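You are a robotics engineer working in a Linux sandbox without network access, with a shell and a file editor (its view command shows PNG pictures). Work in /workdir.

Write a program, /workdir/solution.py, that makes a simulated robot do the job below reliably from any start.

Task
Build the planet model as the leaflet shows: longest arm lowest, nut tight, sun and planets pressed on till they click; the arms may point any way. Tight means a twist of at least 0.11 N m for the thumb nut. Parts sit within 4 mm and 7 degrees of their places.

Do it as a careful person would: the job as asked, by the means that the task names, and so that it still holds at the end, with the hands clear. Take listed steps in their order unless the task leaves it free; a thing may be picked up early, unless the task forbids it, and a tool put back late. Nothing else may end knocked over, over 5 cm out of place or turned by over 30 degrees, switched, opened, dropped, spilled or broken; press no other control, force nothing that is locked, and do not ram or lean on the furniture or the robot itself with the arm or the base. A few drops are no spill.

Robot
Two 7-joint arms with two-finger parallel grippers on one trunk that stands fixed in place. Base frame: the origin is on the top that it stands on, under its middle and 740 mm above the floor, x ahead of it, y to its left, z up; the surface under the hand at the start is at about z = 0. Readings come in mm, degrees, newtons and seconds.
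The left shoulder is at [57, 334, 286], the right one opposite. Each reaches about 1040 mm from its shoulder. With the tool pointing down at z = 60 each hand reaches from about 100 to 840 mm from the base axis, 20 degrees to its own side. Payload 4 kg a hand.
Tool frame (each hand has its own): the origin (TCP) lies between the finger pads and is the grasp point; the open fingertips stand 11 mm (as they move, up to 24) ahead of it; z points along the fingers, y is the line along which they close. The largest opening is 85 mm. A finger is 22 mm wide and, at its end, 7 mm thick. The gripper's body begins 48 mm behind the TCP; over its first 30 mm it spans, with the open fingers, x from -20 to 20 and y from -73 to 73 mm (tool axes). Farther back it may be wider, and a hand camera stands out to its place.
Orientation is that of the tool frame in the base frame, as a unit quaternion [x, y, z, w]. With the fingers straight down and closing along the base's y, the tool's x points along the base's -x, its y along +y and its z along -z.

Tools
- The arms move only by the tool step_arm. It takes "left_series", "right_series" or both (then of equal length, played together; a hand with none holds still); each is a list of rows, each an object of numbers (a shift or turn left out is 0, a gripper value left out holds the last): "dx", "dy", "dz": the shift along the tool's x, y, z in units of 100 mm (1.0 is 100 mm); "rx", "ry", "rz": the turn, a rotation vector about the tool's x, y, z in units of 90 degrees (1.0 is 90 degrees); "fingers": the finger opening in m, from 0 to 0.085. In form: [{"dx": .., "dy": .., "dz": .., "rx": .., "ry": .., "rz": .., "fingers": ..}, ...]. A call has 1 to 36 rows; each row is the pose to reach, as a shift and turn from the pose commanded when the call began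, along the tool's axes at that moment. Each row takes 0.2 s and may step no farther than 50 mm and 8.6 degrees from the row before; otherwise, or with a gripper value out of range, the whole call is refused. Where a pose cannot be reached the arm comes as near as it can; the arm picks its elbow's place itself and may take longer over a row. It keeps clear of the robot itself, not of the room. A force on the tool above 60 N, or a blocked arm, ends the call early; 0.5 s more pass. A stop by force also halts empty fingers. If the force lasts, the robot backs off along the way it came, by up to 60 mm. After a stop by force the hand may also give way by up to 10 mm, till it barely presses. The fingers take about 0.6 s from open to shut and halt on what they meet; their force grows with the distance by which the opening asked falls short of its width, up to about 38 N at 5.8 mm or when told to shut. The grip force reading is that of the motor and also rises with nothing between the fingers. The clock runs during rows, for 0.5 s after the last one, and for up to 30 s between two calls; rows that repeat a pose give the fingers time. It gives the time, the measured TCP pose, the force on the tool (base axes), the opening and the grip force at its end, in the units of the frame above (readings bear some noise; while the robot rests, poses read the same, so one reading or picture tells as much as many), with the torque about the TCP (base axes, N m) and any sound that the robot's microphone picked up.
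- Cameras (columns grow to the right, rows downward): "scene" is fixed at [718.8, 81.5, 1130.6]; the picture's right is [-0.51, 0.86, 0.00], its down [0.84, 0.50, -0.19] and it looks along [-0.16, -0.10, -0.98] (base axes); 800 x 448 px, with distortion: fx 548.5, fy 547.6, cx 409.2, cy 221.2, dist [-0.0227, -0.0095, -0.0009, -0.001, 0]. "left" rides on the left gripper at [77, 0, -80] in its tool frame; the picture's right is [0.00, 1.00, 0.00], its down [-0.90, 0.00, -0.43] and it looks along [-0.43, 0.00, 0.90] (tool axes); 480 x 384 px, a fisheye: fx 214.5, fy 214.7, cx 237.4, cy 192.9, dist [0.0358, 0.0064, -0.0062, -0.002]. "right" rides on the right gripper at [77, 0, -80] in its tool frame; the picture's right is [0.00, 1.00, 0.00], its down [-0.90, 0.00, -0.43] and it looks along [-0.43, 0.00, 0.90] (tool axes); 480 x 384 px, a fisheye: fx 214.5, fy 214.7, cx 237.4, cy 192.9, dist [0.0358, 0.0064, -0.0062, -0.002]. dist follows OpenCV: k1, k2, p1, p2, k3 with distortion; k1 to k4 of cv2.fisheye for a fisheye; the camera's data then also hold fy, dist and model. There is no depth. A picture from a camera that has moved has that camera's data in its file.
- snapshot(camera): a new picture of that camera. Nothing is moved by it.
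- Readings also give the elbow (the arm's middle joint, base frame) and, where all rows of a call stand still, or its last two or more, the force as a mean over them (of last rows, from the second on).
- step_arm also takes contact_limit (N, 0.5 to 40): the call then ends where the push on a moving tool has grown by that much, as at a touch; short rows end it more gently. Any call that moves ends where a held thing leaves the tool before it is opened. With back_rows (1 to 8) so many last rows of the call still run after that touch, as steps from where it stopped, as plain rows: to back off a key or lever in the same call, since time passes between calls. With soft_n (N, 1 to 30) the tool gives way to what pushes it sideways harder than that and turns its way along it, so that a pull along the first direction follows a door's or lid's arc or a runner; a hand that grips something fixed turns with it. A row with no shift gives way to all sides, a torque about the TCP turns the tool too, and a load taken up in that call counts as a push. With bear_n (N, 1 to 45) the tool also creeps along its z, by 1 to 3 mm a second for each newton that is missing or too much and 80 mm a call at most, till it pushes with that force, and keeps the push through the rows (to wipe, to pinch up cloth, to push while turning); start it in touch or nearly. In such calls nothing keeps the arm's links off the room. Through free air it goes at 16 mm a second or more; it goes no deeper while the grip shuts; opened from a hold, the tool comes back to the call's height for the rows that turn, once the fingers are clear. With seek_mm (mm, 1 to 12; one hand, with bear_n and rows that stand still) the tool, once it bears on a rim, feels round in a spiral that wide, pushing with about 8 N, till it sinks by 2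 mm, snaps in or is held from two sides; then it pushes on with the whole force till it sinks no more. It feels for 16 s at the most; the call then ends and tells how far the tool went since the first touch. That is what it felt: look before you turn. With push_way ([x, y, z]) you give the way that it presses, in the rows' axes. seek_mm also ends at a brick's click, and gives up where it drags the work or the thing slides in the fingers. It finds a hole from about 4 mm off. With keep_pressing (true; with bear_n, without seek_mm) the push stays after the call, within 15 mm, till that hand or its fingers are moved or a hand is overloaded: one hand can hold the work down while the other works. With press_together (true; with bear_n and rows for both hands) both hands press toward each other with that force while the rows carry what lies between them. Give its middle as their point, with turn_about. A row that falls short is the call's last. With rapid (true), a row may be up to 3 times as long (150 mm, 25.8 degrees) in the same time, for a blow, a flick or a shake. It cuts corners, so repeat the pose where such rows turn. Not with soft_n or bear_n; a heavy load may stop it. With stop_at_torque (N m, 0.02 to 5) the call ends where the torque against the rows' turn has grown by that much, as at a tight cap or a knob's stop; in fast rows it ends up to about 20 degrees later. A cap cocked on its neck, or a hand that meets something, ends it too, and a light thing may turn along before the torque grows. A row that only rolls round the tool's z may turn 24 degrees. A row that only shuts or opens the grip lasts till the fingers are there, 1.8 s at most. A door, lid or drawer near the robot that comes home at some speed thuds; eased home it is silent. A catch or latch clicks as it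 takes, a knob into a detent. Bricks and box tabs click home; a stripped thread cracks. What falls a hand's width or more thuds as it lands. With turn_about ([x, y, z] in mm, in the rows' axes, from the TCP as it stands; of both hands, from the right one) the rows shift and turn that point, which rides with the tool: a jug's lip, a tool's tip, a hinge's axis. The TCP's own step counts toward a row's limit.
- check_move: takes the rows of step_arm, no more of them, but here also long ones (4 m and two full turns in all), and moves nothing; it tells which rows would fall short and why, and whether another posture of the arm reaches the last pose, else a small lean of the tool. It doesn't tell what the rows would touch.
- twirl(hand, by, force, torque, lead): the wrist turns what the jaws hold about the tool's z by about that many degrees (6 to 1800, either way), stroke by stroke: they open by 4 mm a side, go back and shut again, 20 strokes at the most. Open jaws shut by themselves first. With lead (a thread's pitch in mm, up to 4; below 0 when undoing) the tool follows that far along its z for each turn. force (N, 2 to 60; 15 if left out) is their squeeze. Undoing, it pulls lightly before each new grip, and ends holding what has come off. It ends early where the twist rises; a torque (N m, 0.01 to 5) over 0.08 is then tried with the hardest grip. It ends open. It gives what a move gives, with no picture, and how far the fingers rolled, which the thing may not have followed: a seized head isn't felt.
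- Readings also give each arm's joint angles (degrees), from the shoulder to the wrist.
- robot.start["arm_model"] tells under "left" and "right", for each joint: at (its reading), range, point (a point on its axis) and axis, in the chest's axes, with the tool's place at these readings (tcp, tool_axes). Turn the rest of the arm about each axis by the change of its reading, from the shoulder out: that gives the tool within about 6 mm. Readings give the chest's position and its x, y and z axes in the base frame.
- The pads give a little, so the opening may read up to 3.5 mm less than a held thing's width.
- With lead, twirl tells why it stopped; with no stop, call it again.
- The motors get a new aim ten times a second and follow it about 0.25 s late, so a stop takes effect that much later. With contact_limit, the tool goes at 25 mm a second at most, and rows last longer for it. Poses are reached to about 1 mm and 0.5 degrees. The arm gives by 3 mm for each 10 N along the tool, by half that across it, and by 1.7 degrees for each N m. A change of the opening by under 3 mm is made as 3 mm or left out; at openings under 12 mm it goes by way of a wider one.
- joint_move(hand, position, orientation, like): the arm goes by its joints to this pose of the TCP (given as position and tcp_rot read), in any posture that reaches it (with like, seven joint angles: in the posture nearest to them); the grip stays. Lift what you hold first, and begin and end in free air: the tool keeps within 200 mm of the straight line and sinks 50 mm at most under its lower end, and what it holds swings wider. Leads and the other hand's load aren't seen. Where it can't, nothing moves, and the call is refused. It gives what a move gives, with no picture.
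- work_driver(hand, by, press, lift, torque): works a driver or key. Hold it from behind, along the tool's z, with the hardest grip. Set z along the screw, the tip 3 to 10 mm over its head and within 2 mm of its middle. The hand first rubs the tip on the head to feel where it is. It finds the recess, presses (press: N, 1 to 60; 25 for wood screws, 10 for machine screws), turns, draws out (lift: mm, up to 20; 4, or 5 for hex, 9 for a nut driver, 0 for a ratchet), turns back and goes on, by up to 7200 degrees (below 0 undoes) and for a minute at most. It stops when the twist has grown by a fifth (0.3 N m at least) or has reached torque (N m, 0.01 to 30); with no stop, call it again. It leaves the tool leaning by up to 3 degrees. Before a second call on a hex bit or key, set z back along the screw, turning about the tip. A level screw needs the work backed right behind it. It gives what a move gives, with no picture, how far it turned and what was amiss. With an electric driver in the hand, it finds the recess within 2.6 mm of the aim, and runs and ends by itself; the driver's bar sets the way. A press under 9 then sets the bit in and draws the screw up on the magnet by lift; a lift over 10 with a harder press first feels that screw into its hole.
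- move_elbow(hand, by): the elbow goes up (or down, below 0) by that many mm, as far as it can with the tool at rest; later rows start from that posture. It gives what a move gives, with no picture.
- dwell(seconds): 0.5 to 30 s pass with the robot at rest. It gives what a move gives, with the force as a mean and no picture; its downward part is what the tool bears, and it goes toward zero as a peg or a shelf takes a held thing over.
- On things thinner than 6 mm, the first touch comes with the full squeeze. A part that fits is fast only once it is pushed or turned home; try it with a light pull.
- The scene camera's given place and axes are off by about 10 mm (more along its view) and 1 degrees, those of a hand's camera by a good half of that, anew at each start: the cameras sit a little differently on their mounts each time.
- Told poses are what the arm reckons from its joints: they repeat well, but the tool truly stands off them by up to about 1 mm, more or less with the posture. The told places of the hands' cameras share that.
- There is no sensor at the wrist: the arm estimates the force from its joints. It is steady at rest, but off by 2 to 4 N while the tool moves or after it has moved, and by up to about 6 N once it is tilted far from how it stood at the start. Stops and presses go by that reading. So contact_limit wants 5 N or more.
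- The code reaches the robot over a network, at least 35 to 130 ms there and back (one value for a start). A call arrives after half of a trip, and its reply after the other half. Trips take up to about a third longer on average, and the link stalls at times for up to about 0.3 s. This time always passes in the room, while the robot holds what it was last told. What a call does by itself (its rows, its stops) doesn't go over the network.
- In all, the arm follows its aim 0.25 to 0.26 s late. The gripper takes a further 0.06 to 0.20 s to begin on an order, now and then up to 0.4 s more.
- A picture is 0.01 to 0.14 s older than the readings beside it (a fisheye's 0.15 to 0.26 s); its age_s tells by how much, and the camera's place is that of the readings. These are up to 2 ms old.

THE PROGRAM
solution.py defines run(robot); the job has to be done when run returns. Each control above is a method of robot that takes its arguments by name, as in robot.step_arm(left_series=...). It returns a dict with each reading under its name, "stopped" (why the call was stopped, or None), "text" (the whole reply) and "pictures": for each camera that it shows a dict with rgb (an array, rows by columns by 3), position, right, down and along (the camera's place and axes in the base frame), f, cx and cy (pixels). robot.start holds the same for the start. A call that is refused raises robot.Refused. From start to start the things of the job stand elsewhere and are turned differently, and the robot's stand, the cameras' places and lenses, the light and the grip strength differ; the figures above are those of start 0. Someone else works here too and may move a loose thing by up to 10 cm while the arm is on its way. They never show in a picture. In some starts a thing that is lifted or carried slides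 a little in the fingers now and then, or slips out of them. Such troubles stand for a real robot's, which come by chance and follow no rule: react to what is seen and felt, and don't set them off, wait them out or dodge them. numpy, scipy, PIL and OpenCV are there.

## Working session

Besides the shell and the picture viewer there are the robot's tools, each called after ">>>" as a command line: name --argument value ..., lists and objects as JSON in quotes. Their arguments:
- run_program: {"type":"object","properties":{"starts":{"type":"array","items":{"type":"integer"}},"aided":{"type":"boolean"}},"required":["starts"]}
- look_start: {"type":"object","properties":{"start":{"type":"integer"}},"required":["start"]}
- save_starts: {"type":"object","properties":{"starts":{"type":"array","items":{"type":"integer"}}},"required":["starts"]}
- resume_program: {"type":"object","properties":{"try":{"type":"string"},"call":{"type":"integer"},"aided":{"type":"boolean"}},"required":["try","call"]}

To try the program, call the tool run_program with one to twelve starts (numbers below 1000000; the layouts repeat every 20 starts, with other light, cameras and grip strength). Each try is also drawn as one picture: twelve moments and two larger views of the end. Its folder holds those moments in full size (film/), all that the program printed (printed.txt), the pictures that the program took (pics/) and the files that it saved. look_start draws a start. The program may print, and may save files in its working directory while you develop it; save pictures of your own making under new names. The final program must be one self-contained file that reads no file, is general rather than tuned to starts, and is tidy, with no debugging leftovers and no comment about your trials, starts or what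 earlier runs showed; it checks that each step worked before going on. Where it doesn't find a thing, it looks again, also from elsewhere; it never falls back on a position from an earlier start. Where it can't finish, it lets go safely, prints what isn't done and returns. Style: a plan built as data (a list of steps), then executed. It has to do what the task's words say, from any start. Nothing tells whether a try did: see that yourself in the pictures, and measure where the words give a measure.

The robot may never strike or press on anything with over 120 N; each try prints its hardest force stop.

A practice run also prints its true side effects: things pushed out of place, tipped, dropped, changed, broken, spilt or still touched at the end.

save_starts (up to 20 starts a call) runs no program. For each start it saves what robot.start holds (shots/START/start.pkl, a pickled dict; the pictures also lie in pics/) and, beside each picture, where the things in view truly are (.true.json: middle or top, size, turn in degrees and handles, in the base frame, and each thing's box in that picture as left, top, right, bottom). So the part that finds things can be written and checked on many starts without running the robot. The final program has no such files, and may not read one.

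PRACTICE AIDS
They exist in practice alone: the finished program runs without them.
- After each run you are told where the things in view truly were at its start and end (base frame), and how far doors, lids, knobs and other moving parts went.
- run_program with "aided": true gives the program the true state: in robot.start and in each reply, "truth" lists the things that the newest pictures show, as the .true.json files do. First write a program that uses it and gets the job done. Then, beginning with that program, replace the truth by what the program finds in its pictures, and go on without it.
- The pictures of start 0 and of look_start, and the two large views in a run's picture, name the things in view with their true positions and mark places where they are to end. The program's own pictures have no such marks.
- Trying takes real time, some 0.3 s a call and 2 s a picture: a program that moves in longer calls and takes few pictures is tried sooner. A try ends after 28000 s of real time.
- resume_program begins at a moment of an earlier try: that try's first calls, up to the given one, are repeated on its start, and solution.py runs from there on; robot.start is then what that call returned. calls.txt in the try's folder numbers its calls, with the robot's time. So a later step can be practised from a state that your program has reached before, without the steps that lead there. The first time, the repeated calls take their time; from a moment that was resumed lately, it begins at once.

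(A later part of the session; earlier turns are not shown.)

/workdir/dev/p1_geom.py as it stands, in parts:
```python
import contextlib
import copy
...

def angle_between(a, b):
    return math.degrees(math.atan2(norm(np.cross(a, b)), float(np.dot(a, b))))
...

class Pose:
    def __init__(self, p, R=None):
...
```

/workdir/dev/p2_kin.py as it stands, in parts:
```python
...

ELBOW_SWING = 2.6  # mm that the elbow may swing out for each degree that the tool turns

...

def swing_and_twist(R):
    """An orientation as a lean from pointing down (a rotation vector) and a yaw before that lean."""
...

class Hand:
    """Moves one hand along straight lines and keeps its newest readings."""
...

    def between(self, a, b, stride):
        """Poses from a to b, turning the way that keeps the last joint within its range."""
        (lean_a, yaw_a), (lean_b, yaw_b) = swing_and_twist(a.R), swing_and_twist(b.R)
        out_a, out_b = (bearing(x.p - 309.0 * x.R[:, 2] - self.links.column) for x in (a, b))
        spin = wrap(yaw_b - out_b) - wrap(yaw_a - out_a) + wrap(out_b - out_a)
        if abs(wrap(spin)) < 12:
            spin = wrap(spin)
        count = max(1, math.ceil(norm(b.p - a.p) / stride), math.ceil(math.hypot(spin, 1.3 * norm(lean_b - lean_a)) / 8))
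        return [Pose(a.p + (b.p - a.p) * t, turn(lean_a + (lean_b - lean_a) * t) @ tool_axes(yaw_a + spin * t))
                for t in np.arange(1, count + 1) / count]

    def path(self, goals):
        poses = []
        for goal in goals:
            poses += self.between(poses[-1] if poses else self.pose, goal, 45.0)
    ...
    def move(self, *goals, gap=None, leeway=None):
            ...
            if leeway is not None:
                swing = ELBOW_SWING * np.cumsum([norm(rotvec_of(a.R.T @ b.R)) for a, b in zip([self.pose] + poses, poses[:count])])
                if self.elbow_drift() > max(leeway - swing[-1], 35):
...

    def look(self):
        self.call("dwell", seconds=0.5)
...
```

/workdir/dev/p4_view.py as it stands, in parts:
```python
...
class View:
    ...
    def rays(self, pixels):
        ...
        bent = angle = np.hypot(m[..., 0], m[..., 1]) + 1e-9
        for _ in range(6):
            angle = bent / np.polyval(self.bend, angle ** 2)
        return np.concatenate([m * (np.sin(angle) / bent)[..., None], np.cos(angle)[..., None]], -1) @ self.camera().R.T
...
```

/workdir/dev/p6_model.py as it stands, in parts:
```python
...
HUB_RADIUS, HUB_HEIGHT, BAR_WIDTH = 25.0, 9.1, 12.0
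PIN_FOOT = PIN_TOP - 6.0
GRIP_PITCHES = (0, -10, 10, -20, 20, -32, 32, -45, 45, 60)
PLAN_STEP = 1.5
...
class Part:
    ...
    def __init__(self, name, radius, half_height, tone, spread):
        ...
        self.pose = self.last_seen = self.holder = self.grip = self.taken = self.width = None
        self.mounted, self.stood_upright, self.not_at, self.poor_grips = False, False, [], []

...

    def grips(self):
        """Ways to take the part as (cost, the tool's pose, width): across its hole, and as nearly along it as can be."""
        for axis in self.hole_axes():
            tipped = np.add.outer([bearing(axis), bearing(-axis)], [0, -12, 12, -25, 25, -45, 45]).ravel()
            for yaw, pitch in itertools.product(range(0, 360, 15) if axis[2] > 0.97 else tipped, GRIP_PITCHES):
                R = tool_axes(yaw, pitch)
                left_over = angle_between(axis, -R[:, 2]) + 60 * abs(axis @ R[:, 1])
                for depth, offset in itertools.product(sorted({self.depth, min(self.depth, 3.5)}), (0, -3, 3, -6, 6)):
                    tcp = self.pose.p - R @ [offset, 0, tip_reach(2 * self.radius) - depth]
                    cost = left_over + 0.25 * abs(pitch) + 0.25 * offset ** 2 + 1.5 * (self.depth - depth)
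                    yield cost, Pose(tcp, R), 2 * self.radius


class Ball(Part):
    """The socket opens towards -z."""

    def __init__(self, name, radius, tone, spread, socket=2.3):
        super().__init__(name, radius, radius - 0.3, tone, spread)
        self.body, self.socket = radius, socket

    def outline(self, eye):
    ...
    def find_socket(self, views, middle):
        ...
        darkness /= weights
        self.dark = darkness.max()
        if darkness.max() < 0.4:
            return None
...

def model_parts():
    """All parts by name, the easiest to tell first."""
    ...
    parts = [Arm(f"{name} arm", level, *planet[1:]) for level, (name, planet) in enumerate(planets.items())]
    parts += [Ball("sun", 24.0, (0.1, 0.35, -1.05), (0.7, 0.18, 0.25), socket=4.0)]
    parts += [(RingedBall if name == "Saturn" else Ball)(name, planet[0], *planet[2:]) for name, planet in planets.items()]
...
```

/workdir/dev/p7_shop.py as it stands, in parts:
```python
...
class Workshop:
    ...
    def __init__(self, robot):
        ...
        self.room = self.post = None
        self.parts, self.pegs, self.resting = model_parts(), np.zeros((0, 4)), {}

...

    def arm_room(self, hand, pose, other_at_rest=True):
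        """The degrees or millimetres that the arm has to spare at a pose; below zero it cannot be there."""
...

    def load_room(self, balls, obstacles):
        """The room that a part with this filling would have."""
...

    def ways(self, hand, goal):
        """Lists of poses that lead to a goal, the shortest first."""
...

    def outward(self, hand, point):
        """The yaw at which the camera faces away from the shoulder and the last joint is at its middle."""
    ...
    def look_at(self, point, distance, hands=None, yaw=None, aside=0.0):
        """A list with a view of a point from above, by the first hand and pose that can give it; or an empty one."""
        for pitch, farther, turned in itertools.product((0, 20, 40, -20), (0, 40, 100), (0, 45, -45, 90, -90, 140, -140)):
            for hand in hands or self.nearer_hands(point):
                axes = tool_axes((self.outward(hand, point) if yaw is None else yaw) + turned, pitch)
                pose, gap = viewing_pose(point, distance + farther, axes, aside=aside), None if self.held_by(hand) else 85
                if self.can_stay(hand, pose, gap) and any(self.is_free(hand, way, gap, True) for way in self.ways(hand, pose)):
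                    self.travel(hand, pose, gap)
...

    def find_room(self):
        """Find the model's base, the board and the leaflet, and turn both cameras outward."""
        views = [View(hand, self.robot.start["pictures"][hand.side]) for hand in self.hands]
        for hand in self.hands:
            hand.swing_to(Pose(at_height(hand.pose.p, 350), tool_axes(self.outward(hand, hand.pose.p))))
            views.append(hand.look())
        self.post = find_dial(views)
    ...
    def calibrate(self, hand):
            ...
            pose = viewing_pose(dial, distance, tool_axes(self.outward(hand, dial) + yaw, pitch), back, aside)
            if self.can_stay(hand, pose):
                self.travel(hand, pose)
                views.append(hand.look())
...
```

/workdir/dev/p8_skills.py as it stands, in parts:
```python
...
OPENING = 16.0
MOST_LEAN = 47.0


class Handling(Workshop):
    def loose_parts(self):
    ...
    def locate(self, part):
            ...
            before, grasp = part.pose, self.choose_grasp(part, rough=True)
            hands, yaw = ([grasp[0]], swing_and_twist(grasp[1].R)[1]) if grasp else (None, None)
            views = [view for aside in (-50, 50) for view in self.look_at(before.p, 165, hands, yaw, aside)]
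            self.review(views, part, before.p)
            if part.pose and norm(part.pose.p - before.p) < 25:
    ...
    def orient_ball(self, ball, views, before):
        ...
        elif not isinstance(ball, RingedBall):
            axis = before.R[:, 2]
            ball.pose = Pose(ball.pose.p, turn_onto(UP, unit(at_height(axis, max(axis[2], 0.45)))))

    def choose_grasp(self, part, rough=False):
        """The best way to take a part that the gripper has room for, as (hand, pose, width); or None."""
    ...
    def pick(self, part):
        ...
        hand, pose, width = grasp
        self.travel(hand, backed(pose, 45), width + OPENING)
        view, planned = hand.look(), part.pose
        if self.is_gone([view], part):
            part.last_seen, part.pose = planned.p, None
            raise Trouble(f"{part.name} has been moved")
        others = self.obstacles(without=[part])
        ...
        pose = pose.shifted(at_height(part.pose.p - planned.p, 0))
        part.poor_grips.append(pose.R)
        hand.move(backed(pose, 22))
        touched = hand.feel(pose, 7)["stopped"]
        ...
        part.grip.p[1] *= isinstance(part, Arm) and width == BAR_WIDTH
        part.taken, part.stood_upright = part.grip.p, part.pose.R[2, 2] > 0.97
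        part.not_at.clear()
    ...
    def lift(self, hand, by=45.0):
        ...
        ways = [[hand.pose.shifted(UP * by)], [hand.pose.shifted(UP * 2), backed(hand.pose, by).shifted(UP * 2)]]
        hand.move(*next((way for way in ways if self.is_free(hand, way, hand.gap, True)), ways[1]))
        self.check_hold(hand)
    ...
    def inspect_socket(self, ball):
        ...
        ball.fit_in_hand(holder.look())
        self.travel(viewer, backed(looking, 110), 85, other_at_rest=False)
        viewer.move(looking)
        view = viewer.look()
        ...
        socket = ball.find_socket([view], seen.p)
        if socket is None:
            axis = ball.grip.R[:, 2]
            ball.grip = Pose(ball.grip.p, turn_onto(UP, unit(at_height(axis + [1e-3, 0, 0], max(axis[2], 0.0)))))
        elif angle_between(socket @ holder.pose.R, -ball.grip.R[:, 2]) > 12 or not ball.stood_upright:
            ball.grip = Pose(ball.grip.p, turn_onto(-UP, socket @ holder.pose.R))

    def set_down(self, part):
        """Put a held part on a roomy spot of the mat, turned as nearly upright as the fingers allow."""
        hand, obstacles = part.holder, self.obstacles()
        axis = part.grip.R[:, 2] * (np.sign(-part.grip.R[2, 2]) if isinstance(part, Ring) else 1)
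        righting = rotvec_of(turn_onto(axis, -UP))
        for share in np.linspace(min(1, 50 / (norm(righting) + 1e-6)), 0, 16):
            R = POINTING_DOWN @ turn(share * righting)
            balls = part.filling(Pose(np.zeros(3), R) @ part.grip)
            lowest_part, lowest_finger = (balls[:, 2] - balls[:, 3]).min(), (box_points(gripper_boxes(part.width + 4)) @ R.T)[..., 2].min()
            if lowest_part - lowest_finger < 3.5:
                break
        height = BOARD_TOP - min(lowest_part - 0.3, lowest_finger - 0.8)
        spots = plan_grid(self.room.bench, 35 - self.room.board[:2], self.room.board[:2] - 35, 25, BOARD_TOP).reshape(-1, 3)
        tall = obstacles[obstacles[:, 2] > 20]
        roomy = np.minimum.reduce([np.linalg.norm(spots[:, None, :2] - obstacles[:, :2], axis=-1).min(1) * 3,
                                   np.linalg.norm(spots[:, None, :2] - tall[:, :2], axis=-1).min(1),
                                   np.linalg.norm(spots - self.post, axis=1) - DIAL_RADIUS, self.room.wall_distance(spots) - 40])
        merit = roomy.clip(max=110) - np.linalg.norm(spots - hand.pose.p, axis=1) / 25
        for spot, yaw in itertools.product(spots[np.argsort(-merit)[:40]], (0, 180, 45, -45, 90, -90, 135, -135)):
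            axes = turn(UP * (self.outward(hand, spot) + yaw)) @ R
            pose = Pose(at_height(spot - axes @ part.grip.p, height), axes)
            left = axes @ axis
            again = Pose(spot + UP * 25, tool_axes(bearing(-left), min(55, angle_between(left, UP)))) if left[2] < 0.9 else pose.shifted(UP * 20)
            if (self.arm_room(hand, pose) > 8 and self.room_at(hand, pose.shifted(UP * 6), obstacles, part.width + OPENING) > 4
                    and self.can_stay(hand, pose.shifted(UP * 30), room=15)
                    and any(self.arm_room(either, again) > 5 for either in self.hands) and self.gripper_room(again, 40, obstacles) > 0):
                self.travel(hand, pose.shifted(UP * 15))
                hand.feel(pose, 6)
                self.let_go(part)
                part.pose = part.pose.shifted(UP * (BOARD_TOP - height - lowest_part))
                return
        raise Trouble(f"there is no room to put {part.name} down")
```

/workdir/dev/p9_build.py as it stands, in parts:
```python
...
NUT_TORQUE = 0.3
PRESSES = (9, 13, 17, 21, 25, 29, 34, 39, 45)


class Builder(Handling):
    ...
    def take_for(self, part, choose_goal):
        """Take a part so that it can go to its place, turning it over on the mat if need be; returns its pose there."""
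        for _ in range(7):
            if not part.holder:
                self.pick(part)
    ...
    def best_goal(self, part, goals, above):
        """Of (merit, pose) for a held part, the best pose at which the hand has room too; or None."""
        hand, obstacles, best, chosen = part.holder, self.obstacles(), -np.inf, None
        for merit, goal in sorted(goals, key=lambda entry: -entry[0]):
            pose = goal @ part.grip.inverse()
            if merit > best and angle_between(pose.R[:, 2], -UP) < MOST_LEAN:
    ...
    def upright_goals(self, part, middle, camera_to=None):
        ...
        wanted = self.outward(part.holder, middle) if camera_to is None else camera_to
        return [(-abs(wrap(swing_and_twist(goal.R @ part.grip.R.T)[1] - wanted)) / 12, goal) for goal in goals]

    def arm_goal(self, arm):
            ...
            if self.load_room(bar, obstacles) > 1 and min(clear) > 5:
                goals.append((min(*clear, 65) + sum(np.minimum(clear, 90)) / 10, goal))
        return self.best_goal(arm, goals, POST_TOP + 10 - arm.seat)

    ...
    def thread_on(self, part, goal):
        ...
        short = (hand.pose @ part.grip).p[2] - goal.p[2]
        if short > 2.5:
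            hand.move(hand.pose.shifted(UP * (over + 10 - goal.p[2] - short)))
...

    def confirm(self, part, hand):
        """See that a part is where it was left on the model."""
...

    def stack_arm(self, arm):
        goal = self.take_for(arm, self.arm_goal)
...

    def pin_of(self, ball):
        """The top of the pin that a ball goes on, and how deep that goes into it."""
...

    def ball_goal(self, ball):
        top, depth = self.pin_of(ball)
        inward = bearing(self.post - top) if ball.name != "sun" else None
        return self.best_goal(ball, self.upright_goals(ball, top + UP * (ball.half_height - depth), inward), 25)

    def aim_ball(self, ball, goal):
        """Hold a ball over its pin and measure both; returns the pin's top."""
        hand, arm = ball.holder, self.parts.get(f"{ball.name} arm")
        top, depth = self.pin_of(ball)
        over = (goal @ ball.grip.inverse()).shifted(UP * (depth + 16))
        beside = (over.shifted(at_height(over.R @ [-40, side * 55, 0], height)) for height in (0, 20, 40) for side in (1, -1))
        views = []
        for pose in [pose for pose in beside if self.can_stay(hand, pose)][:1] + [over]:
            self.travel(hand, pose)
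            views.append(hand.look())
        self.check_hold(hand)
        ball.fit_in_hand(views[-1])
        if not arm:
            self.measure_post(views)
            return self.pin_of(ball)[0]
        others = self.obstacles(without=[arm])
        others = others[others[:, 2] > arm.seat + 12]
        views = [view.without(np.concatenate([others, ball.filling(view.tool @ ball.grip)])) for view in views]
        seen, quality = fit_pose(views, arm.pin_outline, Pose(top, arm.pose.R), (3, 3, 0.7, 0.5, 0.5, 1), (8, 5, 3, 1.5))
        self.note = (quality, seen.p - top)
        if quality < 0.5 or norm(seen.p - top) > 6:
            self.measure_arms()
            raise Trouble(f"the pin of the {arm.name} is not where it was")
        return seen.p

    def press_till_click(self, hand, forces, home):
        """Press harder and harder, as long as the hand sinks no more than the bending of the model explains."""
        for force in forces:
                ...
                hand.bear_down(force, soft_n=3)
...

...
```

```bash
cd /workdir/dev; cat > mkstates.py <<'E'
exec(open('/workdir/dev/off.py').read())
class R0:
    class Refused(Exception): pass
    def __init__(s,n): s.start=pickle.load(open(f'/workdir/shots/{n}/start.pkl','rb'))
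out={}
for s in range(20):
    b=Builder(R0(s));V,room,post,T=layout(s);b.room,b.post=room,post;t0=time.time()
    b.find(V,b.loose_parts(),post,1400);tp=truepos(T)
    out[s]=dict(room=vars(room).copy(),post=post,pegs=b.pegs,truth=tp,parts={n:p.pose and (p.pose.p,p.pose.R) for n,p in b.parts.items()})
    for k in('bench','leaflet'): out[s]['room'][k]=(getattr(room,k).p,getattr(room,k).R)
    print(s,'post',post.round(),'cols',room.columns[:2,:2].round().tolist(),'bench@%.0f'%bearing(room.bench.R[:,0]),room.bench.p.round()[:2],'walls',np.round(room.walls),'pegs',len(b.pegs),'missing',[n for n,p in b.parts.items() if not p.pose],'off',[n for n,p in b.parts.items() if p.pose and n in tp and norm((p.pose.p-tp[n][0])[:2])>9],'%.0fs'%(time.time()-t0),flush=True)
pickle.dump(out,open('states.pkl','wb'))
print(b.hands[0].links.limits,b.hands[0].links.sense)
E
python3 mkstates.py
```

```text
0 post [480. -20.   0.] cols [[57, 334], [57, -334]] bench@0 [495. -19.] walls [-632.  625.] pegs 8 missing [] off [] 17s
1 post [447.  -2.   0.] cols [[57, 334], [57, -334]] bench@-45 [477. -10.] walls [-726.  628.] pegs 4 missing [] off [] 17s
2 post [479. -21.   0.] cols [[57, 334], [57, -334]] bench@0 [494. -21.] walls [-630.  625.] pegs 5 missing [] off [] 15s
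3 post [470. -28.   0.] cols [[57, 334], [57, -334]] bench@0 [494. -20.] walls [-632.  628.] pegs 5 missing [] off [] 16s
4 post [480.  80.   0.] cols [[57, 334], [57, -334]] bench@0 [495.  77.] walls [-628.  628.] pegs 7 missing [] off [] 15s
5 post [467.  70.   0.] cols [[57, 334], [57, -334]] bench@-45 [477.  60.] walls [-776.  628.] pegs 7 missing [] off [] 18s
6 post [425.  12.   0.] cols [[57, 334], [57, -334]] bench@-45 [474.  -3.] walls [-729.  623.] pegs 7 missing [] off [] 17s
7 post [466.  -0.   0.] cols [[57, 334], [57, -334]] bench@-45 [477. -11.] walls [-725.  628.] pegs 4 missing [] off [] 16s
8 post [480. -21.   0.] cols [[57, 334], [57, -334]] bench@0 [495. -19.] walls [-630.  625.] pegs 6 missing [] off [] 14s
9 post [466.   0.   0.] cols [[57, 334], [57, -334]] bench@-45 [477. -10.] walls [-726.  625.] pegs 8 missing [] off [] 17s
10 post [480.  80.   0.] cols [[57, 334], [57, -334]] bench@0 [495.  80.] walls [-630.  625.] pegs 5 missing [] off [] 15s
11 post [479. -21.   0.] cols [[57, 334], [57, -334]] bench@0 [494. -21.] walls [-630.  628.] pegs 6 missing [] off [] 15s
12 post [480.  79.   0.] cols [[57, 334], [57, -334]] bench@0 [495.  79.] walls [-630.  628.] pegs 8 missing ['nut'] off [] 16s
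13 post [479. -20.   0.] cols [[57, 334], [57, -334]] bench@0 [494. -20.] walls [-630.  625.] pegs 7 missing [] off [] 14s
14 post [467.  -1.   0.] cols [[57, 334], [57, -334]] bench@-45 [478. -11.] walls [-726.  625.] pegs 7 missing [] off [] 16s
15 post [481.  80.   0.] cols [[57, 334], [57, -334]] bench@0 [496.  81.] walls [-632.  628.] pegs 5 missing [] off [] 15s
16 post [466.   0.   0.] cols [[57, 334], [57, -334]] bench@-45 [477. -10.] walls [-726.  625.] pegs 8 missing [] off [] 17s
17 post [480. -19.   0.] cols [[57, 334], [57, -334]] bench@0 [495. -18.] walls [-630.  625.] pegs 4 missing [] off [] 13s
18 post [480. -20.   0.] cols [[57, 334], [57, -334]] bench@0 [495. -21.] walls [-630.  628.] pegs 7 missing [] off [] 15s
19 post [431. -70.   0.] cols [[57, 334], [57, -334]] bench@0 [446. -70.] walls [-632.  632.] pegs 7 missing [] off [] 16s
[[-175.  175.]
 [-126.  126.]
 [-175.  175.]
 [   2.  145.]
 [-175.  175.]
 [-117.  117.]
 [-175.  175.]] -1.0
```

```bash
cd /workdir/dev; mkdir -p old; cp p*.py devhelp.py old/; cat sub.py; cat > ed1.py <<'E'
from sub import *
between('p2_kin.py','ELBOW_SWING = 2.6','def swing_and_twist','''UPPER_ARM, FOREARM = 421.0, 314.5
ELBOW_SWING = 2.6  # mm that the elbow may swing out for each degree that the tool turns


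class Linkage:
    """One arm's joints, for telling beforehand what it reaches with its elbow up."""

    def __init__(self, start, side):
        model = start["arm_model"][side]
        chest = Pose(start["chest position"], np.array(start["chest axes"]).T)
        self.zero = np.array(model["at"], float)
        self.limits = np.array(model["range"], float)
        self.limits[4:6] = (-120, 120), (6, self.limits[5, 1])  # the wrist is never to flip over
        self.points = chest.to_world(model["point"])
        self.axes = unit(np.array(model["axis"]) @ chest.R.T)
        u, _, vt = np.linalg.svd(chest.R @ np.array(model["tool_axes"]).T)
        self.tool = Pose(chest.to_world(model["tcp"]), u @ vt)
        self.column = at_height(self.points[0], 0.0)
        self.hand_length = (self.tool.p - self.points[5]) @ self.tool.R[:, 2]

    def forward(self, q):
        """The tool's pose, and each joint's point and axis."""
        R, t = np.eye(3), np.zeros(3)
        points, axes = np.empty((7, 3)), np.empty((7, 3))
        for i in range(7):
            points[i], axes[i] = R @ self.points[i] + t, R @ self.axes[i]
            R = R @ turn(self.axes[i] * (q[i] - self.zero[i]))
            t = points[i] - R @ self.points[i]
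        return Pose(t, R) @ self.tool, points, axes

    def middle_line(self, q):
        """Points along the arm from above the shoulder on; the last five are past the wrist, the camera among them."""
        tool, joints, _ = self.forward(q)
        return np.concatenate([np.linspace(joints[1], joints[3], 5)[2:], np.linspace(joints[3], joints[5], 6),
                               np.linspace(joints[5], tool.p, 5)[1:], [tool.to_world([50, 0, -130])]])

    def slack(self, q):
        """How many degrees are left to the nearest joint limit; a nearly straight elbow counts as one."""
        return min((q - self.limits[:, 0]).min(), (self.limits[:, 1] - q).min(), (q[3] - 12.0) / 2)

    def solve(self, pose):
        """The joint angles of the elbow-up posture for a pose, or None where the arm is too short or too long."""
        wrist = backed(pose, self.hand_length).p
        aim = wrist - at_height(self.column, self.points[1][2])
        for _ in range(3):
            span = norm(aim)
            if not 180.0 < span < UPPER_ARM + FOREARM:
                return None
            raised, inner = (math.degrees(math.acos((UPPER_ARM ** 2 + b ** 2 - c ** 2) / (2 * UPPER_ARM * b)))
                             for b, c in ((span, FOREARM), (FOREARM, span)))
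            q = np.array([self.axes[0][2] * bearing(aim), angle_between(UP, aim) - raised, 0, 180 - inner, 0, 0, 0])
            straight, _, axes = self.forward(q)
            aim += wrist - backed(straight, self.hand_length).p
        hinge = np.cross(straight.R[:, 2], pose.R[:, 2])
        q[4] = math.degrees(math.atan2(axes[4] @ np.cross(axes[5], hinge), axes[5] @ hinge))
        q[5] = angle_between(straight.R[:, 2], pose.R[:, 2])
        q[6] = rotvec_of(turn(-axes[5] * q[5]) @ turn(-axes[4] * q[4]) @ pose.R @ straight.R.T) @ axes[6]
        return q


''')
between('p2_kin.py','def swing_and_twist','class Hand:','')
between('p2_kin.py','    def between(self, a, b, stride):','    def path(self','''    def between(self, a, b, stride):
        """Poses from a to b: in a straight line if that is short and needs hardly a turn, else as the joints turn evenly."""
        shift, spin = b.p - a.p, rotvec_of(b.R @ a.R.T)
        ends = [None] if norm(shift[:2]) < 165 and norm(spin) < 10 else [self.links.solve(a), self.links.solve(b)]

        def poses(count):
            if any(q is None for q in ends):
                return [Pose(a.p + t * shift, turn(t * spin) @ a.R) for t in np.linspace(0, 1, count + 1)]
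            return [self.links.forward(q)[0] for q in np.linspace(*ends, count + 1)]

        longest = max(max(norm(y.p - x.p) / stride, turned(x.R, y.R) / 7.6) for x, y in itertools.pairwise(poses(8)))
        return poses(max(1, math.ceil(8 * longest)))[1:-1] + [b]

''')
sub('p2_kin.py',('np.cumsum([norm(rotvec_of(a.R.T @ b.R)) for a, b in zip([self.pose] + poses, poses[:count])])','np.cumsum([turned(a.R, b.R) for a, b in zip([self.pose] + poses, poses[:count])])'),
('''    def look(self):''','''    def straighten(self):
        """Go back into the elbow-up posture if the wrist has flipped over."""
        q = self.links.solve(self.pose)
        if q is not None and self.links.slack(q) > 0 and self.read("joint angles")[5] < 0:
            self.swing_to(self.pose)

    def look(self):'''))
sub('p1_geom.py',('def angle_between(a, b):','''def turned(a, b):
    """The angle between two orientations."""
    return math.degrees(math.acos(min(1.0, max(-1.0, (np.vdot(a, b) - 1) / 2))))


def angle_between(a, b):'''),
('class Pose:','''def yaw_of(R):
    """Where the tool's camera would face if the tool were set pointing down."""
    return bearing((turn_onto(R[:, 2], -UP) @ R)[:, 0])


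class Pose:'''))
E
python3 ed1.py; cat > t1.py <<'E'
exec(open('/workdir/dev/off.py').read())
for s in (0,5,9):
  S=pickle.load(open(f'/workdir/shots/{s}/start.pkl','rb'))
  for side in('left','right'):
    L=Linkage(S,side);rng=np.random.default_rng(0);E=[];t0=time.time()
    for i in range(300):
        q=rng.uniform([-90,-20,0,20,-110,10,-170],[90,80,0,140,110,110,170]);P=L.forward(q)[0];r=L.solve(P)
        if r is None: continue
        Q=L.forward(r)[0];E.append((norm(Q.p-P.p),turned(P.R,Q.R),np.abs(wrap(r-q)).max()))
    print(len(E),np.percentile(E,[50,90,100],axis=0).round(2).tolist(),L.hand_length,(time.time()-t0)/300,L.axes[0])
E
python3 t1.py
```

```text
def sub(f,*pairs):
    f='/workdir/dev/'+f;s=open(f).read()
    for a,b in pairs:
        assert s.count(a)==1,(f,a,s.count(a))
        s=s.replace(a,b)
    open(f,'w').write(s)
def between(f,a,b,new):
    f='/workdir/dev/'+f;s=open(f).read();assert s.count(a)==1,(f,a,s.count(a));i=s.index(a);j=s.index(b,i+1) if b else len(s)
    open(f,'w').write(s[:i]+new+s[j:])
300 [[0.3, 0.0, 0.06], [0.48, 0.0, 0.16], [1.11, 0.0, 179.34]] 309.50033763382186 0.0008785700798034667 [ 0.  0. -1.]
300 [[0.34, 0.0, 0.07], [0.56, 0.01, 0.18], [1.35, 0.01, 179.42]] 309.50000368250153 0.0009508665402730306 [0. 0. 1.]
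300 [[0.31, 0.0, 0.06], [0.49, 0.01, 0.15], [1.02, 0.01, 179.36]] 309.5000621494954 0.0008754134178161621 [ 0.  0. -1.]
300 [[0.44, 0.0, 0.08], [0.71, 0.01, 0.21], [1.39, 0.01, 179.52]] 309.4999836945027 0.0008777602513631185 [0. 0. 1.]
300 [[0.35, 0.0, 0.07], [0.56, 0.0, 0.17], [1.31, 0.0, 179.47]] 309.499986918506 0.0008672181765238444 [ 0.  0. -1.]
300 [[0.36, 0.0, 0.07], [0.59, 0.0, 0.18], [1.27, 0.0, 179.33]] 309.50048618466053 0.0008122793833414714 [0. 0. 1.]
```

```bash
cd /workdir/dev; cat > ed2.py <<'E'
from sub import *
between('p7_shop.py','    def arm_room(self','    def load_room','''    def arm_room(self, hand, pose, mind_other=True):
        """The degrees or millimetres that the arm has to spare at a pose; below zero it cannot be there."""
        q = hand.links.solve(pose)
        if q is None:
            return -99.0
        links = hand.links.middle_line(q)
        room = min(hand.links.slack(q) - 3, self.room.wall_distance(links[:-5]).min() - 75, links[:-5, 2].min() - 90)
        if mind_other and self.other(hand) in self.parked:
            room = min(room, np.linalg.norm(links[:, None] - self.parked[self.other(hand)][1], axis=-1).min() - 140)
        return room

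''')
between('p7_shop.py','    def ways(self','    def outward(','''    def is_free(self, hand, way, gap, mind_other=True):
        """Close to things, the hand may only go straight up and down or along its fingers."""
        obstacles, start = self.obstacles(), hand.pose
        least = min(-3, self.arm_room(hand, start, mind_other) - 3)
        for goal in way:
            shift, poses = goal.p - start.p, hand.between(start, goal, 12)
            straight = min(norm(shift[:2]), norm((shift @ goal.R)[:2])) < 4 and turned(goal.R, start.R) < 6
            ends = min(self.room_at(hand, end, obstacles, gap) for end in (start, goal))
            needed = np.clip(ends - 1.5, -np.inf if straight else 5, 12)
            if (any(self.arm_room(hand, pose, mind_other) < least for pose in poses[::-3])
                    or any(self.room_at(hand, pose, obstacles, gap) < needed for pose in poses)):
                return False
            start = goal
        return True

    def way_to(self, hand, goal, gap=None, mind_other=True):
        """The shortest of several lists of poses that leads freely to a goal, or None."""
        start, ways = hand.pose, [[]]
        for height, back_first, back_last in itertools.product((0, CARRY_HEIGHT, 260, 330, 420), (0, 60), (0, 60)):
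            first, last = backed(start, back_first), backed(goal, back_last)
            up, down = (Pose(at_height(end.p, max(end.p[2], height)), end.R) for end in (first, last))
            ways.append([pose for pose, before in zip([first, up, down, last], [start, first, up, down])
                         if min(norm(pose.p - before.p), norm(pose.p - goal.p)) + turned(pose.R, before.R) > 1])
        return next((way + [goal] for way in ways if self.is_free(hand, way + [goal], max(hand.gap, gap or 0), mind_other)), None)

    def elbow_leeway(self, hand, way):
        postures = [q for q in map(hand.links.solve, [hand.pose] + hand.path(way)) if q is not None]
        return min([self.room.wall_distance(hand.links.forward(q)[1][3]) - 85 for q in postures] + [160.0])

    def travel(self, hand, goal, gap=None, mind_other=True):
        if mind_other:
            self.park(self.other(hand))
        way = self.way_to(hand, goal, gap, mind_other)
        if not way:
            raise Trouble(f"the {hand.side} hand has no free way to {goal.p.round()}")
        hand.move(*way, gap=gap, leeway=self.elbow_leeway(hand, way))

    def park_at(self, hand, pose):
        """Set where a hand waits while the other one works."""
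        self.parked[hand] = pose, hand.links.middle_line(hand.links.solve(pose))

    @contextlib.contextmanager
    def parked_at(self, hand, pose):
        usual = self.parked[hand]
        self.park_at(hand, pose)
        try:
            yield
        finally:
            self.parked[hand] = usual

    def park(self, hand):
        pose = self.parked[hand][0]
        if norm(pose.p - hand.pose.p) > 10:
            self.travel(hand, pose, mind_other=False)

''')
sub('p7_shop.py',('self.parts, self.pegs, self.resting =','self.parts, self.pegs, self.parked ='),
('''        for pitch, farther, turned in itertools''','''        for pitch, farther, swing in itertools'''),
('''else yaw) + turned, pitch)''','''else yaw) + swing, pitch)'''),
('''any(self.is_free(hand, way, gap, True) for way in self.ways(hand, pose))''','''self.way_to(hand, pose, gap)'''),
('''        for hand in self.hands:
            self.choose_resting_pose(hand)
''','''        self.choose_parking()
'''),
('''    def find_room(self):''','''    def choose_parking(self):
        for hand in self.hands:
            angles = np.sign(hand.links.column[1]) * np.array([30, 15, 0])
            poses = (Pose(hand.links.column + 320 * heading(angle) + UP * 440, tool_axes(angle)) for angle in angles)
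            self.park_at(hand, next((pose for pose in poses if self.can_stay(hand, pose, 85)), hand.pose))

    def find_room(self):'''),
('''            if self.can_stay(hand, pose):
                self.travel(hand, pose)''','''            if self.can_stay(hand, pose) and self.way_to(hand, pose):
                self.travel(hand, pose)'''))

sub('p6_model.py',
('''        self.mounted, self.stood_upright, self.not_at, self.poor_grips = False, False, [], []''',
'''        self.mounted = self.clicked = self.stood_upright = False
        self.not_at, self.poor_grips = [], []'''),
('''        self.dark = darkness.max()
        if darkness.max() < 0.4:''','''        if darkness.max() < (0.75 if self.holder else 0.4):'''))
between('p6_model.py','''    def grips(self):
        """By the bar''','def model_parts','''    def grips(self):
        """By the bar with the camera over the hub, or by the hub's rim; the tool follows the arm's tilt if it can."""
        tilt = rotvec_of(turn_onto(self.pose.R[:, 2], UP))
        post = self.pose.to_world(line((0, 0, 0), UP * (POST_TOP - self.seat), 25)[0])
        places = [(abs(x - 47) / 2, (x, 0, 0), 180, BAR_WIDTH) for x in (47, 40, 55, 70) if x < self.reach - 24]
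        places += [(self.reach / 4 + abs(yaw) / 15, (0, 0, 0), yaw, 2 * HUB_RADIUS) for yaw in range(-180, 180, 15)]
        leans = [(level, 0) for level in (0, 0.5, 1)[:1 + 2 * (norm(tilt) > 2)]] + [(0, pitch) for pitch in (12, -12, 24, -24)]
        for (cost, place, yaw, width), (level, pitch), depth in itertools.product(places, leans, (3.5, 2.5, 1.5)):
            R = turn(level * tilt) @ self.pose.R @ tool_axes(yaw, pitch)
            tip = self.pose.to_world(place) + self.pose.R[:, 2] * (11 * math.sin(math.radians(abs(pitch))) - depth)
            tool, boxes = Pose(tip - R[:, 2] * tip_reach(width), R), gripper_boxes(width)
            meets_post = box_distance(tool.to_local(post)[:, None], boxes[:, :3], boxes[:, 3:]).min() < 7.5
            yield cost + level * norm(tilt) + 1.5 * abs(pitch) + 8 * (3.5 - depth) + 60 * meets_post, tool, width


''')

sub('p8_skills.py',('MOST_LEAN = 47.0\n','MOST_LEAN = 47.0\nGOOD_GRASP = 25.0\n'),
('''            hands, yaw = ([grasp[0]], swing_and_twist(grasp[1].R)[1]) if grasp else (None, None)
            views = [view for aside in (-50, 50) for view in self.look_at(before.p, 165, hands, yaw, aside)]
''','''            hands, yaw = ([grasp.hand], yaw_of(grasp.pose.R)) if grasp else (None, None)
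            views = [view for aside in (-50, 50) for view in self.look_at(before.p, 165, hands, yaw, aside) or self.look_at(before.p, 165)]
'''),
('''            axis = before.R[:, 2]
            ball.pose''','''            axis = before.R[:, 2] if before.R[2, 2] < 0.93 else UP
            ball.pose'''),
('class Handling(Workshop):','''Grasp = collections.namedtuple("Grasp", "cost hand pose width")


class Handling(Workshop):'''))
sub('p1_geom.py',('import contextlib','import collections\nimport contextlib'))
between('p8_skills.py','    def choose_grasp(','        self.travel(hand, backed(pose, 45), width','''    def pin_of(self, part):
        """The top of the pin or post that a part goes on."""
        arm = self.parts.get(f"{part.name} arm")
        return arm.pose.to_world(arm.pin) if arm else at_height(self.post, POST_TOP)

    def reach_over(self, hand, point):
        """The room that an arm has with its tool pointing down at a point."""
        return self.arm_room(hand, Pose(point + UP * 25, tool_axes(self.outward(hand, point))))

    def choose_grasp(self, part, rough=False):
        """The best way to take a part that the gripper has room for, or None."""
        others, everything = self.obstacles(without=[part]), self.obstacles()
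        handicap = {hand: 6 * rank + 50 * (self.reach_over(hand, self.pin_of(part)) < 7)
                    for rank, hand in enumerate(self.nearer_hands(part.pose.p))}
        best, chosen = np.inf, None
        for cost, pose, width in sorted(part.grips(), key=lambda grip: grip[0]):
            if cost >= best or rough and best < GOOD_GRASP:
                break
            cost += 25 * sum(turned(pose.R, R) < 25 for R in part.poor_grips)
            tight = pose.shifted(UP * 3 * rough)
            if cost >= best or min(self.gripper_room(tight, width, others), self.gripper_room(tight, width + OPENING, everything)) < 0:
                continue
            cost += 3 * max(0, 6 - self.gripper_room(pose.shifted(UP * 6), width + OPENING, others))
            for hand in self.hands:
                total = cost + handicap[hand] + (turned(pose.R, hand.pose.R) if norm(hand.pose.p - pose.p) < 200 else 180) / 30
                if total < best:
                    slack = min(self.arm_room(hand, backed(pose, by)) for by in (0, 45))
                    total += max(0, 25 - slack) / 3
                    if slack > 2 and total < best and min(self.gripper_room(backed(pose, by), width + OPENING, everything) for by in (15, 30, 45)) > 0:
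                        best, chosen = total, Grasp(total, hand, pose, width)
        return chosen

    def pick(self, part):
        views = self.locate(part)
        grasp = self.choose_grasp(part)
        if not grasp:
            self.pegs = self.pegs[np.linalg.norm(self.pegs[:, :3] - part.pose.p, axis=1) > 60]
            grasp = self.choose_grasp(part)
        if not grasp:
            raise Trouble(f"there is no room to take {part.name}")
        _, hand, pose, width = grasp
        part.poor_grips.append(pose.R)
''')
sub('p8_skills.py',('''        part.poor_grips.append(pose.R)
        hand.move(backed(pose, 22))''','''        if isinstance(part, Ball) and angle_between(part.pose.R[:, 2], UP) < 5:
            part.pose = Pose(part.pose.p)
        hand.move(backed(pose, 22))'''),
('''            part.last_seen, part.pose = planned.p, None
            raise''','''            part.last_seen, part.pose, part.poor_grips = planned.p, None, []
            raise'''),
('self.is_free(hand, way, hand.gap, True)','self.is_free(hand, way, hand.gap)'),
('part.pose.R[2, 2] > 0.97','part.pose.R[2, 2] > 0.985'),
('''        self.travel(viewer, backed(looking, 110), 85, other_at_rest=False)
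''','''        self.travel(viewer, backed(looking, 110), 85, mind_other=False)
'''))
between('p8_skills.py','''        if socket is None:
            axis = ball.grip''',None,'''        if socket is None:
            axis = ball.grip.R[:, 2]
            ball.grip, ball.stood_upright = Pose(ball.grip.p, turn_onto(UP, unit(at_height(axis + [1e-3, 0, 0], max(axis[2], 0.0))))), False
        elif angle_between(socket @ holder.pose.R, -ball.grip.R[:, 2]) > 14 or not ball.stood_upright:
            ball.grip, ball.stood_upright = Pose(ball.grip.p, turn_onto(-UP, socket @ holder.pose.R)), False

    def righted(self, part):
        """The tool's axes and height that leave a held part on the mat as nearly upright as the fingers allow."""
        axis = part.grip.R[:, 2] * (np.sign(-part.grip.R[2, 2]) if isinstance(part, Ring) else 1)
        righting = rotvec_of(turn_onto(axis, -UP))
        may_fall = 3.5 if norm(righting) > 45 or not isinstance(part, Ball) else -0.4
        for share in np.linspace(min(1, 50 / (norm(righting) + 1e-6)), 0, 20):
            R = POINTING_DOWN @ turn(share * righting)
            balls = part.filling(Pose(np.zeros(3), R) @ part.grip)
            lowest_part, lowest_finger = (balls[:, 2] - balls[:, 3]).min(), (box_points(gripper_boxes(part.width + 4)) @ R.T)[..., 2].min()
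            if lowest_part - lowest_finger < may_fall:
                break
        height = BOARD_TOP - min(lowest_part + 0.3, lowest_finger - 0.6)
        return R, height, height + lowest_part - BOARD_TOP

    def roomy_spots(self, hand):
        """Spots of the mat, first those that are free all round, handy for both hands and near this one."""
        spots = plan_grid(self.room.bench, 35 - self.room.board[:2], self.room.board[:2] - 35, 35, BOARD_TOP).reshape(-1, 3)
        obstacles = self.obstacles()
        apart = np.linalg.norm(spots[:, None, :2] - obstacles[:, :2], axis=-1)
        roomy = np.minimum.reduce([apart.min(1) * 3, apart[:, obstacles[:, 2] > 20].min(1), self.room.wall_distance(spots) - 40,
                                   np.linalg.norm(spots - self.post, axis=1) - DIAL_RADIUS])
        awkward = sum((np.abs(np.linalg.norm(spots - either.links.column, axis=1) - 510) - 130).clip(0) for either in self.hands)
        merit = roomy.clip(max=110) - awkward / 5 - np.linalg.norm(spots - hand.pose.p, axis=1) / 25
        return spots[np.argsort(-merit - 999 * (roomy > 30))][:50]

    def regrasp_cost(self, part, pose):
        """How good the next grasp of a held part would be if it lay at this pose."""
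        held = part.holder
        part.holder, part.pose = None, pose
        grasp = self.choose_grasp(part)
        part.holder = held
        return grasp.cost if grasp else 999.0

    def set_down(self, part):
        """Put a held part on the mat, more upright than it was, where it can be taken better."""
        hand, obstacles = part.holder, self.obstacles()
        R, height, fall = self.righted(part)
        choices = []
        for spot, yaw in itertools.product(self.roomy_spots(hand), (0, 180, 90, -90, 45, -45, 135, -135)):
            axes = turn(UP * (self.outward(hand, spot) + yaw)) @ R
            pose = Pose(at_height(spot - axes @ part.grip.p, height), axes)
            if (sum(spot is choice[1] for choice in choices) < 3 and self.arm_room(hand, pose) > 8
                    and self.room_at(hand, pose.shifted(UP * 6), obstacles, part.width + OPENING) > 4
                    and self.can_stay(hand, pose.shifted(UP * 30), room=15) and self.way_to(hand, pose.shifted(UP * 15))):
                choices.append((self.regrasp_cost(part, (pose @ part.grip).shifted(-UP * fall)), spot, pose))
                if choices[-1][0] < GOOD_GRASP + 3 * len(choices) or len(choices) > 20:
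                    break
        if not choices:
            raise Trouble(f"there is no room to put {part.name} down")
        pose = min(choices, key=lambda choice: choice[0])[2]
        self.travel(hand, pose.shifted(UP * 15))
        hand.move(pose.shifted(UP * 5))
        hand.feel(pose, 6, 1.5)
        self.let_go(part)
        part.pose = part.pose.shifted(-UP * fall)
''')

sub('p9_build.py',
('PRESSES = (9, 13, 17, 21, 25, 29, 34, 39, 45)\n','''PRESSES = (9, 13, 17, 21, 25, 29, 34, 39, 45)
TIPPING_MOMENT = 1400.0  # N mm about the dial's rim that the base bears unheld
'''),
('''        for _ in range(7):
            if not part.holder:''','''        for _ in range(6):
            if not part.holder:'''),
('''        hand, obstacles, best, chosen = part.holder, self.obstacles(), -np.inf, None
''','''        hand, obstacles, best, chosen = part.holder, self.obstacles(), -np.inf, None
        obstacles = obstacles[(obstacles[:, 2] < POST_TOP - 12) | (not isinstance(part, Arm))]
'''),
('swing_and_twist(goal.R @ part.grip.R.T)[1]','yaw_of(goal.R @ part.grip.R.T)'),
('''                goals.append((min(*clear, 65) + sum(np.minimum(clear, 90)) / 10, goal))
''','''                worse, better = sorted(self.reach_over(hand, pin) for hand in self.hands)
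                goals.append((min(*clear, 65) + sum(np.minimum(clear, 90)) / 10 + 4 * min(better, 15) + 8 * (worse > 8), goal))
'''),
('if short > 2.5:','if short > (5.5 if isinstance(part, Arm) else 2.5):'))
between('p9_build.py','    def pin_of(self, ball):','    def recover(self','''    def ball_goal(self, ball):
        """A ball goes on only if it was taken standing on its socket; so that socket's direction is known exactly."""
        top = self.pin_of(ball)
        inward = bearing(self.post - top) if ball.name != "sun" else None
        return ball.stood_upright and self.best_goal(ball, self.upright_goals(ball, top + UP * ball.rise, inward), 25)

    def measure_pin(self, ball, views):
        """The top of the pin under a held ball, or None where it is not seen near its last place."""
        arm = self.parts.get(f"{ball.name} arm")
        if not arm:
            self.measure_post(views)
            return self.pin_of(ball)
        top, others = self.pin_of(ball), self.obstacles(without=[arm])
        others = others[others[:, 2] > arm.seat + 12]
        views = [view.without(np.concatenate([others, ball.filling(view.tool @ ball.grip)])) for view in views]
        seen, quality = fit_pose(views, arm.pin_outline, Pose(top, arm.pose.R), (3, 3, 0.7, 0.5, 0.5, 1), (8, 5, 3, 1.5))
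        self.note = (quality, seen.p - top)
        return seen.p if quality > 0.5 and norm(seen.p - top) < 6 else None

    def aim_ball(self, ball, goal):
        """Hold a ball over its pin and measure both; returns the pin's top."""
        hand = ball.holder
        over = (goal @ ball.grip.inverse()).shifted(UP * (ball.pin_depth + 16))
        beside = (over.shifted(at_height(over.R @ [-40, side * 55, 0], height)) for height in (0, 20, 40) for side in (1, -1))
        views = []
        for pose in [pose for pose in beside if self.can_stay(hand, pose)][:1] + [over]:
            self.travel(hand, pose)
            views.append(hand.look())
        self.check_hold(hand)
        ball.fit_in_hand(views[-1])
        top = self.measure_pin(ball, views)
        if top is None:
            self.measure_arms()
            raise Trouble(f"the pin for {ball.name} is not where it was")
        return top

    def press_till_click(self, ball, hand, least, most):
        """Press harder and harder, as long as the hand sinks no more than the bending of the model explains."""
        start = hand.pose.p[2]
        for force in sorted(set(np.clip(PRESSES, least, most).tolist())):
            if "snap" not in hand.sounds and hand.pose.p[2] > start - 4 - 0.5 * force:
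                hand.bear_down(force, soft_n=3)
        hand.ease_off()
        ball.clicked = "snap" in hand.sounds

    def bearable(self, ball):
        """The push on a ball's pin that does not yet tip the base."""
        return TIPPING_MOMENT / max(norm((self.pin_of(ball) - self.post)[:2]) - DIAL_RADIUS, 1.0)

    def seat(self, ball):
        """Set a ball's socket on its pin, feeling for it if need be, and press as hard as the grip and the base allow."""
        goal = self.take_for(ball, self.ball_goal)
        hand = ball.holder
        seated = Pose(self.aim_ball(ball, goal) + UP * ball.rise, goal.R)
        home = seated @ ball.grip.inverse()
        entered = home.p[2] + ball.pin_depth - 2.8
        hand.settle(home.shifted(UP * (ball.pin_depth + 2)), 0.35)
        hand.sounds, ball.stood_upright = "", False
        touched = hand.feel(home.shifted(-UP * 9), 6, 1.5)["stopped"]
        if touched and hand.pose.p[2] > entered:
            hand.bear_down(10, seek_mm=3)
        on_pin = touched and hand.pose.p[2] < entered and norm((hand.pose.p - home.p)[:2]) < 5
        self.press_till_click(ball, hand, 0, min(self.bearable(ball), 39 if ball.name == "sun" else 25)) if on_pin else hand.ease_off()
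        self.check_hold(hand)
        if "snap" not in hand.sounds:
            top = self.measure_pin(ball, [hand.look()]) if on_pin else None
            if top is None or norm(((hand.pose @ ball.grip).p - top)[:2]) > 2.5:
                hand.move(Pose(at_height(hand.pose.p, home.p[2] + ball.pin_depth + 16), home.R))
                self.measure_arms()
                raise Trouble(f"{ball.name} did not find its pin")
        ball.mounted, ball.clicked = True, "snap" in hand.sounds
        self.let_go(ball, 10)
        ball.pose = Pose(at_height(ball.pose.p, seated.p[2]))
        self.confirm(ball, hand)

    def pressing_pose(self, hand, ball):
        """Where the shut fingers touch the top of a mounted ball, or None."""
        top, others = ball.pose.p + UP * (ball.body + tip_reach(0)), self.obstacles(without=[ball])
        poses = (Pose(top, tool_axes(self.outward(hand, top) + yaw)) for yaw in (0, 45, -45, 90, -90, 135, -135))
        return next((pose for pose in poses if self.gripper_room(pose.shifted(-UP * 6), 0, others) > 0
                     and min(self.arm_room(hand, pose.shifted(UP * by)) for by in (-8, 45)) > 4), None)

    def choose_hold(self, ball):
        """A hand and a pose that hold the post while the other hand has room to press a ball."""
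        obstacles, away = self.obstacles(), bearing(self.post - ball.pose.p)
        beside = obstacles[np.linalg.norm(obstacles[:, :2] - self.post[:2], axis=1) > 1]
        for swing, lean, hand in itertools.product((0, 30, -30, 60, -60, 90, -90), (-30, 40, -15, 25), self.nearer_hands(self.post - ball.pose.p)):
            axes = tool_axes(away + swing + 180 * (lean > 0), lean)
            pose = Pose(at_height(self.post, POST_TOP - 9) - axes[:, 2] * (tip_reach(8) - 2), axes)
            if self.gripper_room(pose, 8, beside) > 0 and all(self.can_stay(hand, backed(pose, by), 8 + OPENING, 0) for by in (0, 20, 45)):
                with self.parked_at(hand, pose):
                    if self.pressing_pose(self.other(hand), ball):
                        return hand, pose
        raise Trouble("there is no room to hold the base")

    @contextlib.contextmanager
    def holding_post(self, hand, pose):
        self.travel(hand, backed(pose, 45), 8 + OPENING)
        hand.move(backed(pose, 20))
        hand.feel(pose, 7)
        hand.settle(pose)
        try:
            hand.fingers(0)
            with self.parked_at(hand, hand.pose):
                yield
        finally:
            hand.fingers(8 + OPENING)
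            hand.move(backed(pose, 45))

    def push(self, ball, hand):
        touching = self.pressing_pose(hand, ball)
        if not touching:
            raise Trouble(f"there is no room to press {ball.name}")
        self.travel(hand, touching.shifted(UP * 20), 0)
        hand.settle(touching.shifted(UP * 4))
        hand.sounds = ""
        if hand.feel(touching.shifted(-UP * 12), 6, 1.5)["stopped"]:
            self.press_till_click(ball, hand, 13, 45)
        self.lift(hand)

    def press_home(self, ball):
        """Push a ball that sits loosely on its pin with the shut fingers; far out, the other hand holds the model."""
        if self.bearable(ball) > max(PRESSES):
            self.push(ball, max(self.hands, key=lambda hand: self.reach_over(hand, ball.pose.p) - norm(hand.pose.p - ball.pose.p)))
        else:
            holder, pose = self.choose_hold(ball)
            with self.holding_post(holder, pose):
                self.push(ball, self.other(holder))
                self.park(self.other(holder))

    def press_on(self, ball):
        if ball.mounted:
            self.measure_arms()
            self.confirm(ball)
        else:
            self.seat(ball)
        if not ball.clicked:
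            self.press_home(ball)
            self.confirm(ball)
        if not ball.clicked:
            raise Trouble(f"{ball.name} did not click")

''')
between('p9_build.py','    def confirm(self','    def stack_arm','''    def confirm(self, part, hand=None):
        """See that a part is where it was left on the model, first from where this hand stands."""
        for attempt in range(0 if hand else 1, 3):
            if attempt == 2 and isinstance(part, Ball):
                self.measure_arms()
            views = self.look_at(part.pose.p, 190, aside=120 - 80 * attempt) if attempt else [hand.look()]
            above = [other.filling() for other in self.parts.values() if other.mounted and other.pose.p[2] > part.pose.p[2] + 5]
            views = [view.without(np.concatenate(above + [np.zeros((1, 4))])) for view in views]
            colour, seen = part.bar_colour(views, part.pose) if isinstance(part, Arm) else part.colour(views, part.pose)
            self.note = (colour, seen)
            if seen > 0.15 and colour > 0.25:
                return
        part.last_seen, part.pose, part.mounted, part.clicked = part.pose.p, None, False, False
        raise Trouble(f"{part.name} is not to be seen at its place")

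''')
sub('p9_build.py',('''                    self.lift(hand, min(CARRY_HEIGHT - hand.pose.p[2], 110))
''','''                    self.lift(hand, min(CARRY_HEIGHT - hand.pose.p[2], 110))
                hand.straighten()
'''),('''        for hand in self.resting:
            with reported():
                for part''','''        for hand in self.parked:
            with reported():
                for part'''),('''        for hand in self.resting:
            with reported():
                self.rest(hand)''','''        for hand in self.parked:
            with reported():
                self.park(hand)'''),('TRIES = 8','TRIES = 6'))
sub('p6_model.py',('''    def __init__(self, name, radius, tone, spread, socket=2.3):
        super().__init__(name, radius, radius - 0.3, tone, spread)
        self.body, self.socket = radius, socket
''','''    def __init__(self, name, radius, tone, spread, socket=2.3, pin_depth=6.0):
        super().__init__(name, radius, radius - 0.3, tone, spread)
        self.body, self.socket, self.pin_depth = radius, socket, pin_depth

    @property
    def rise(self):
        """How high the mounted ball's middle is over the top of its pin."""
        return self.half_height - self.pin_depth
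'''),('socket=4.0)','socket=4.0, pin_depth=13.0)'),('PIN_FOOT = PIN_TOP - 6.0\n',''))
E
python3 ed2.py; grep -n "swing_and_twist\|resting\|other_at_rest\|self\.rest(" p*.py devhelp.py
```

```text
(no output)
```

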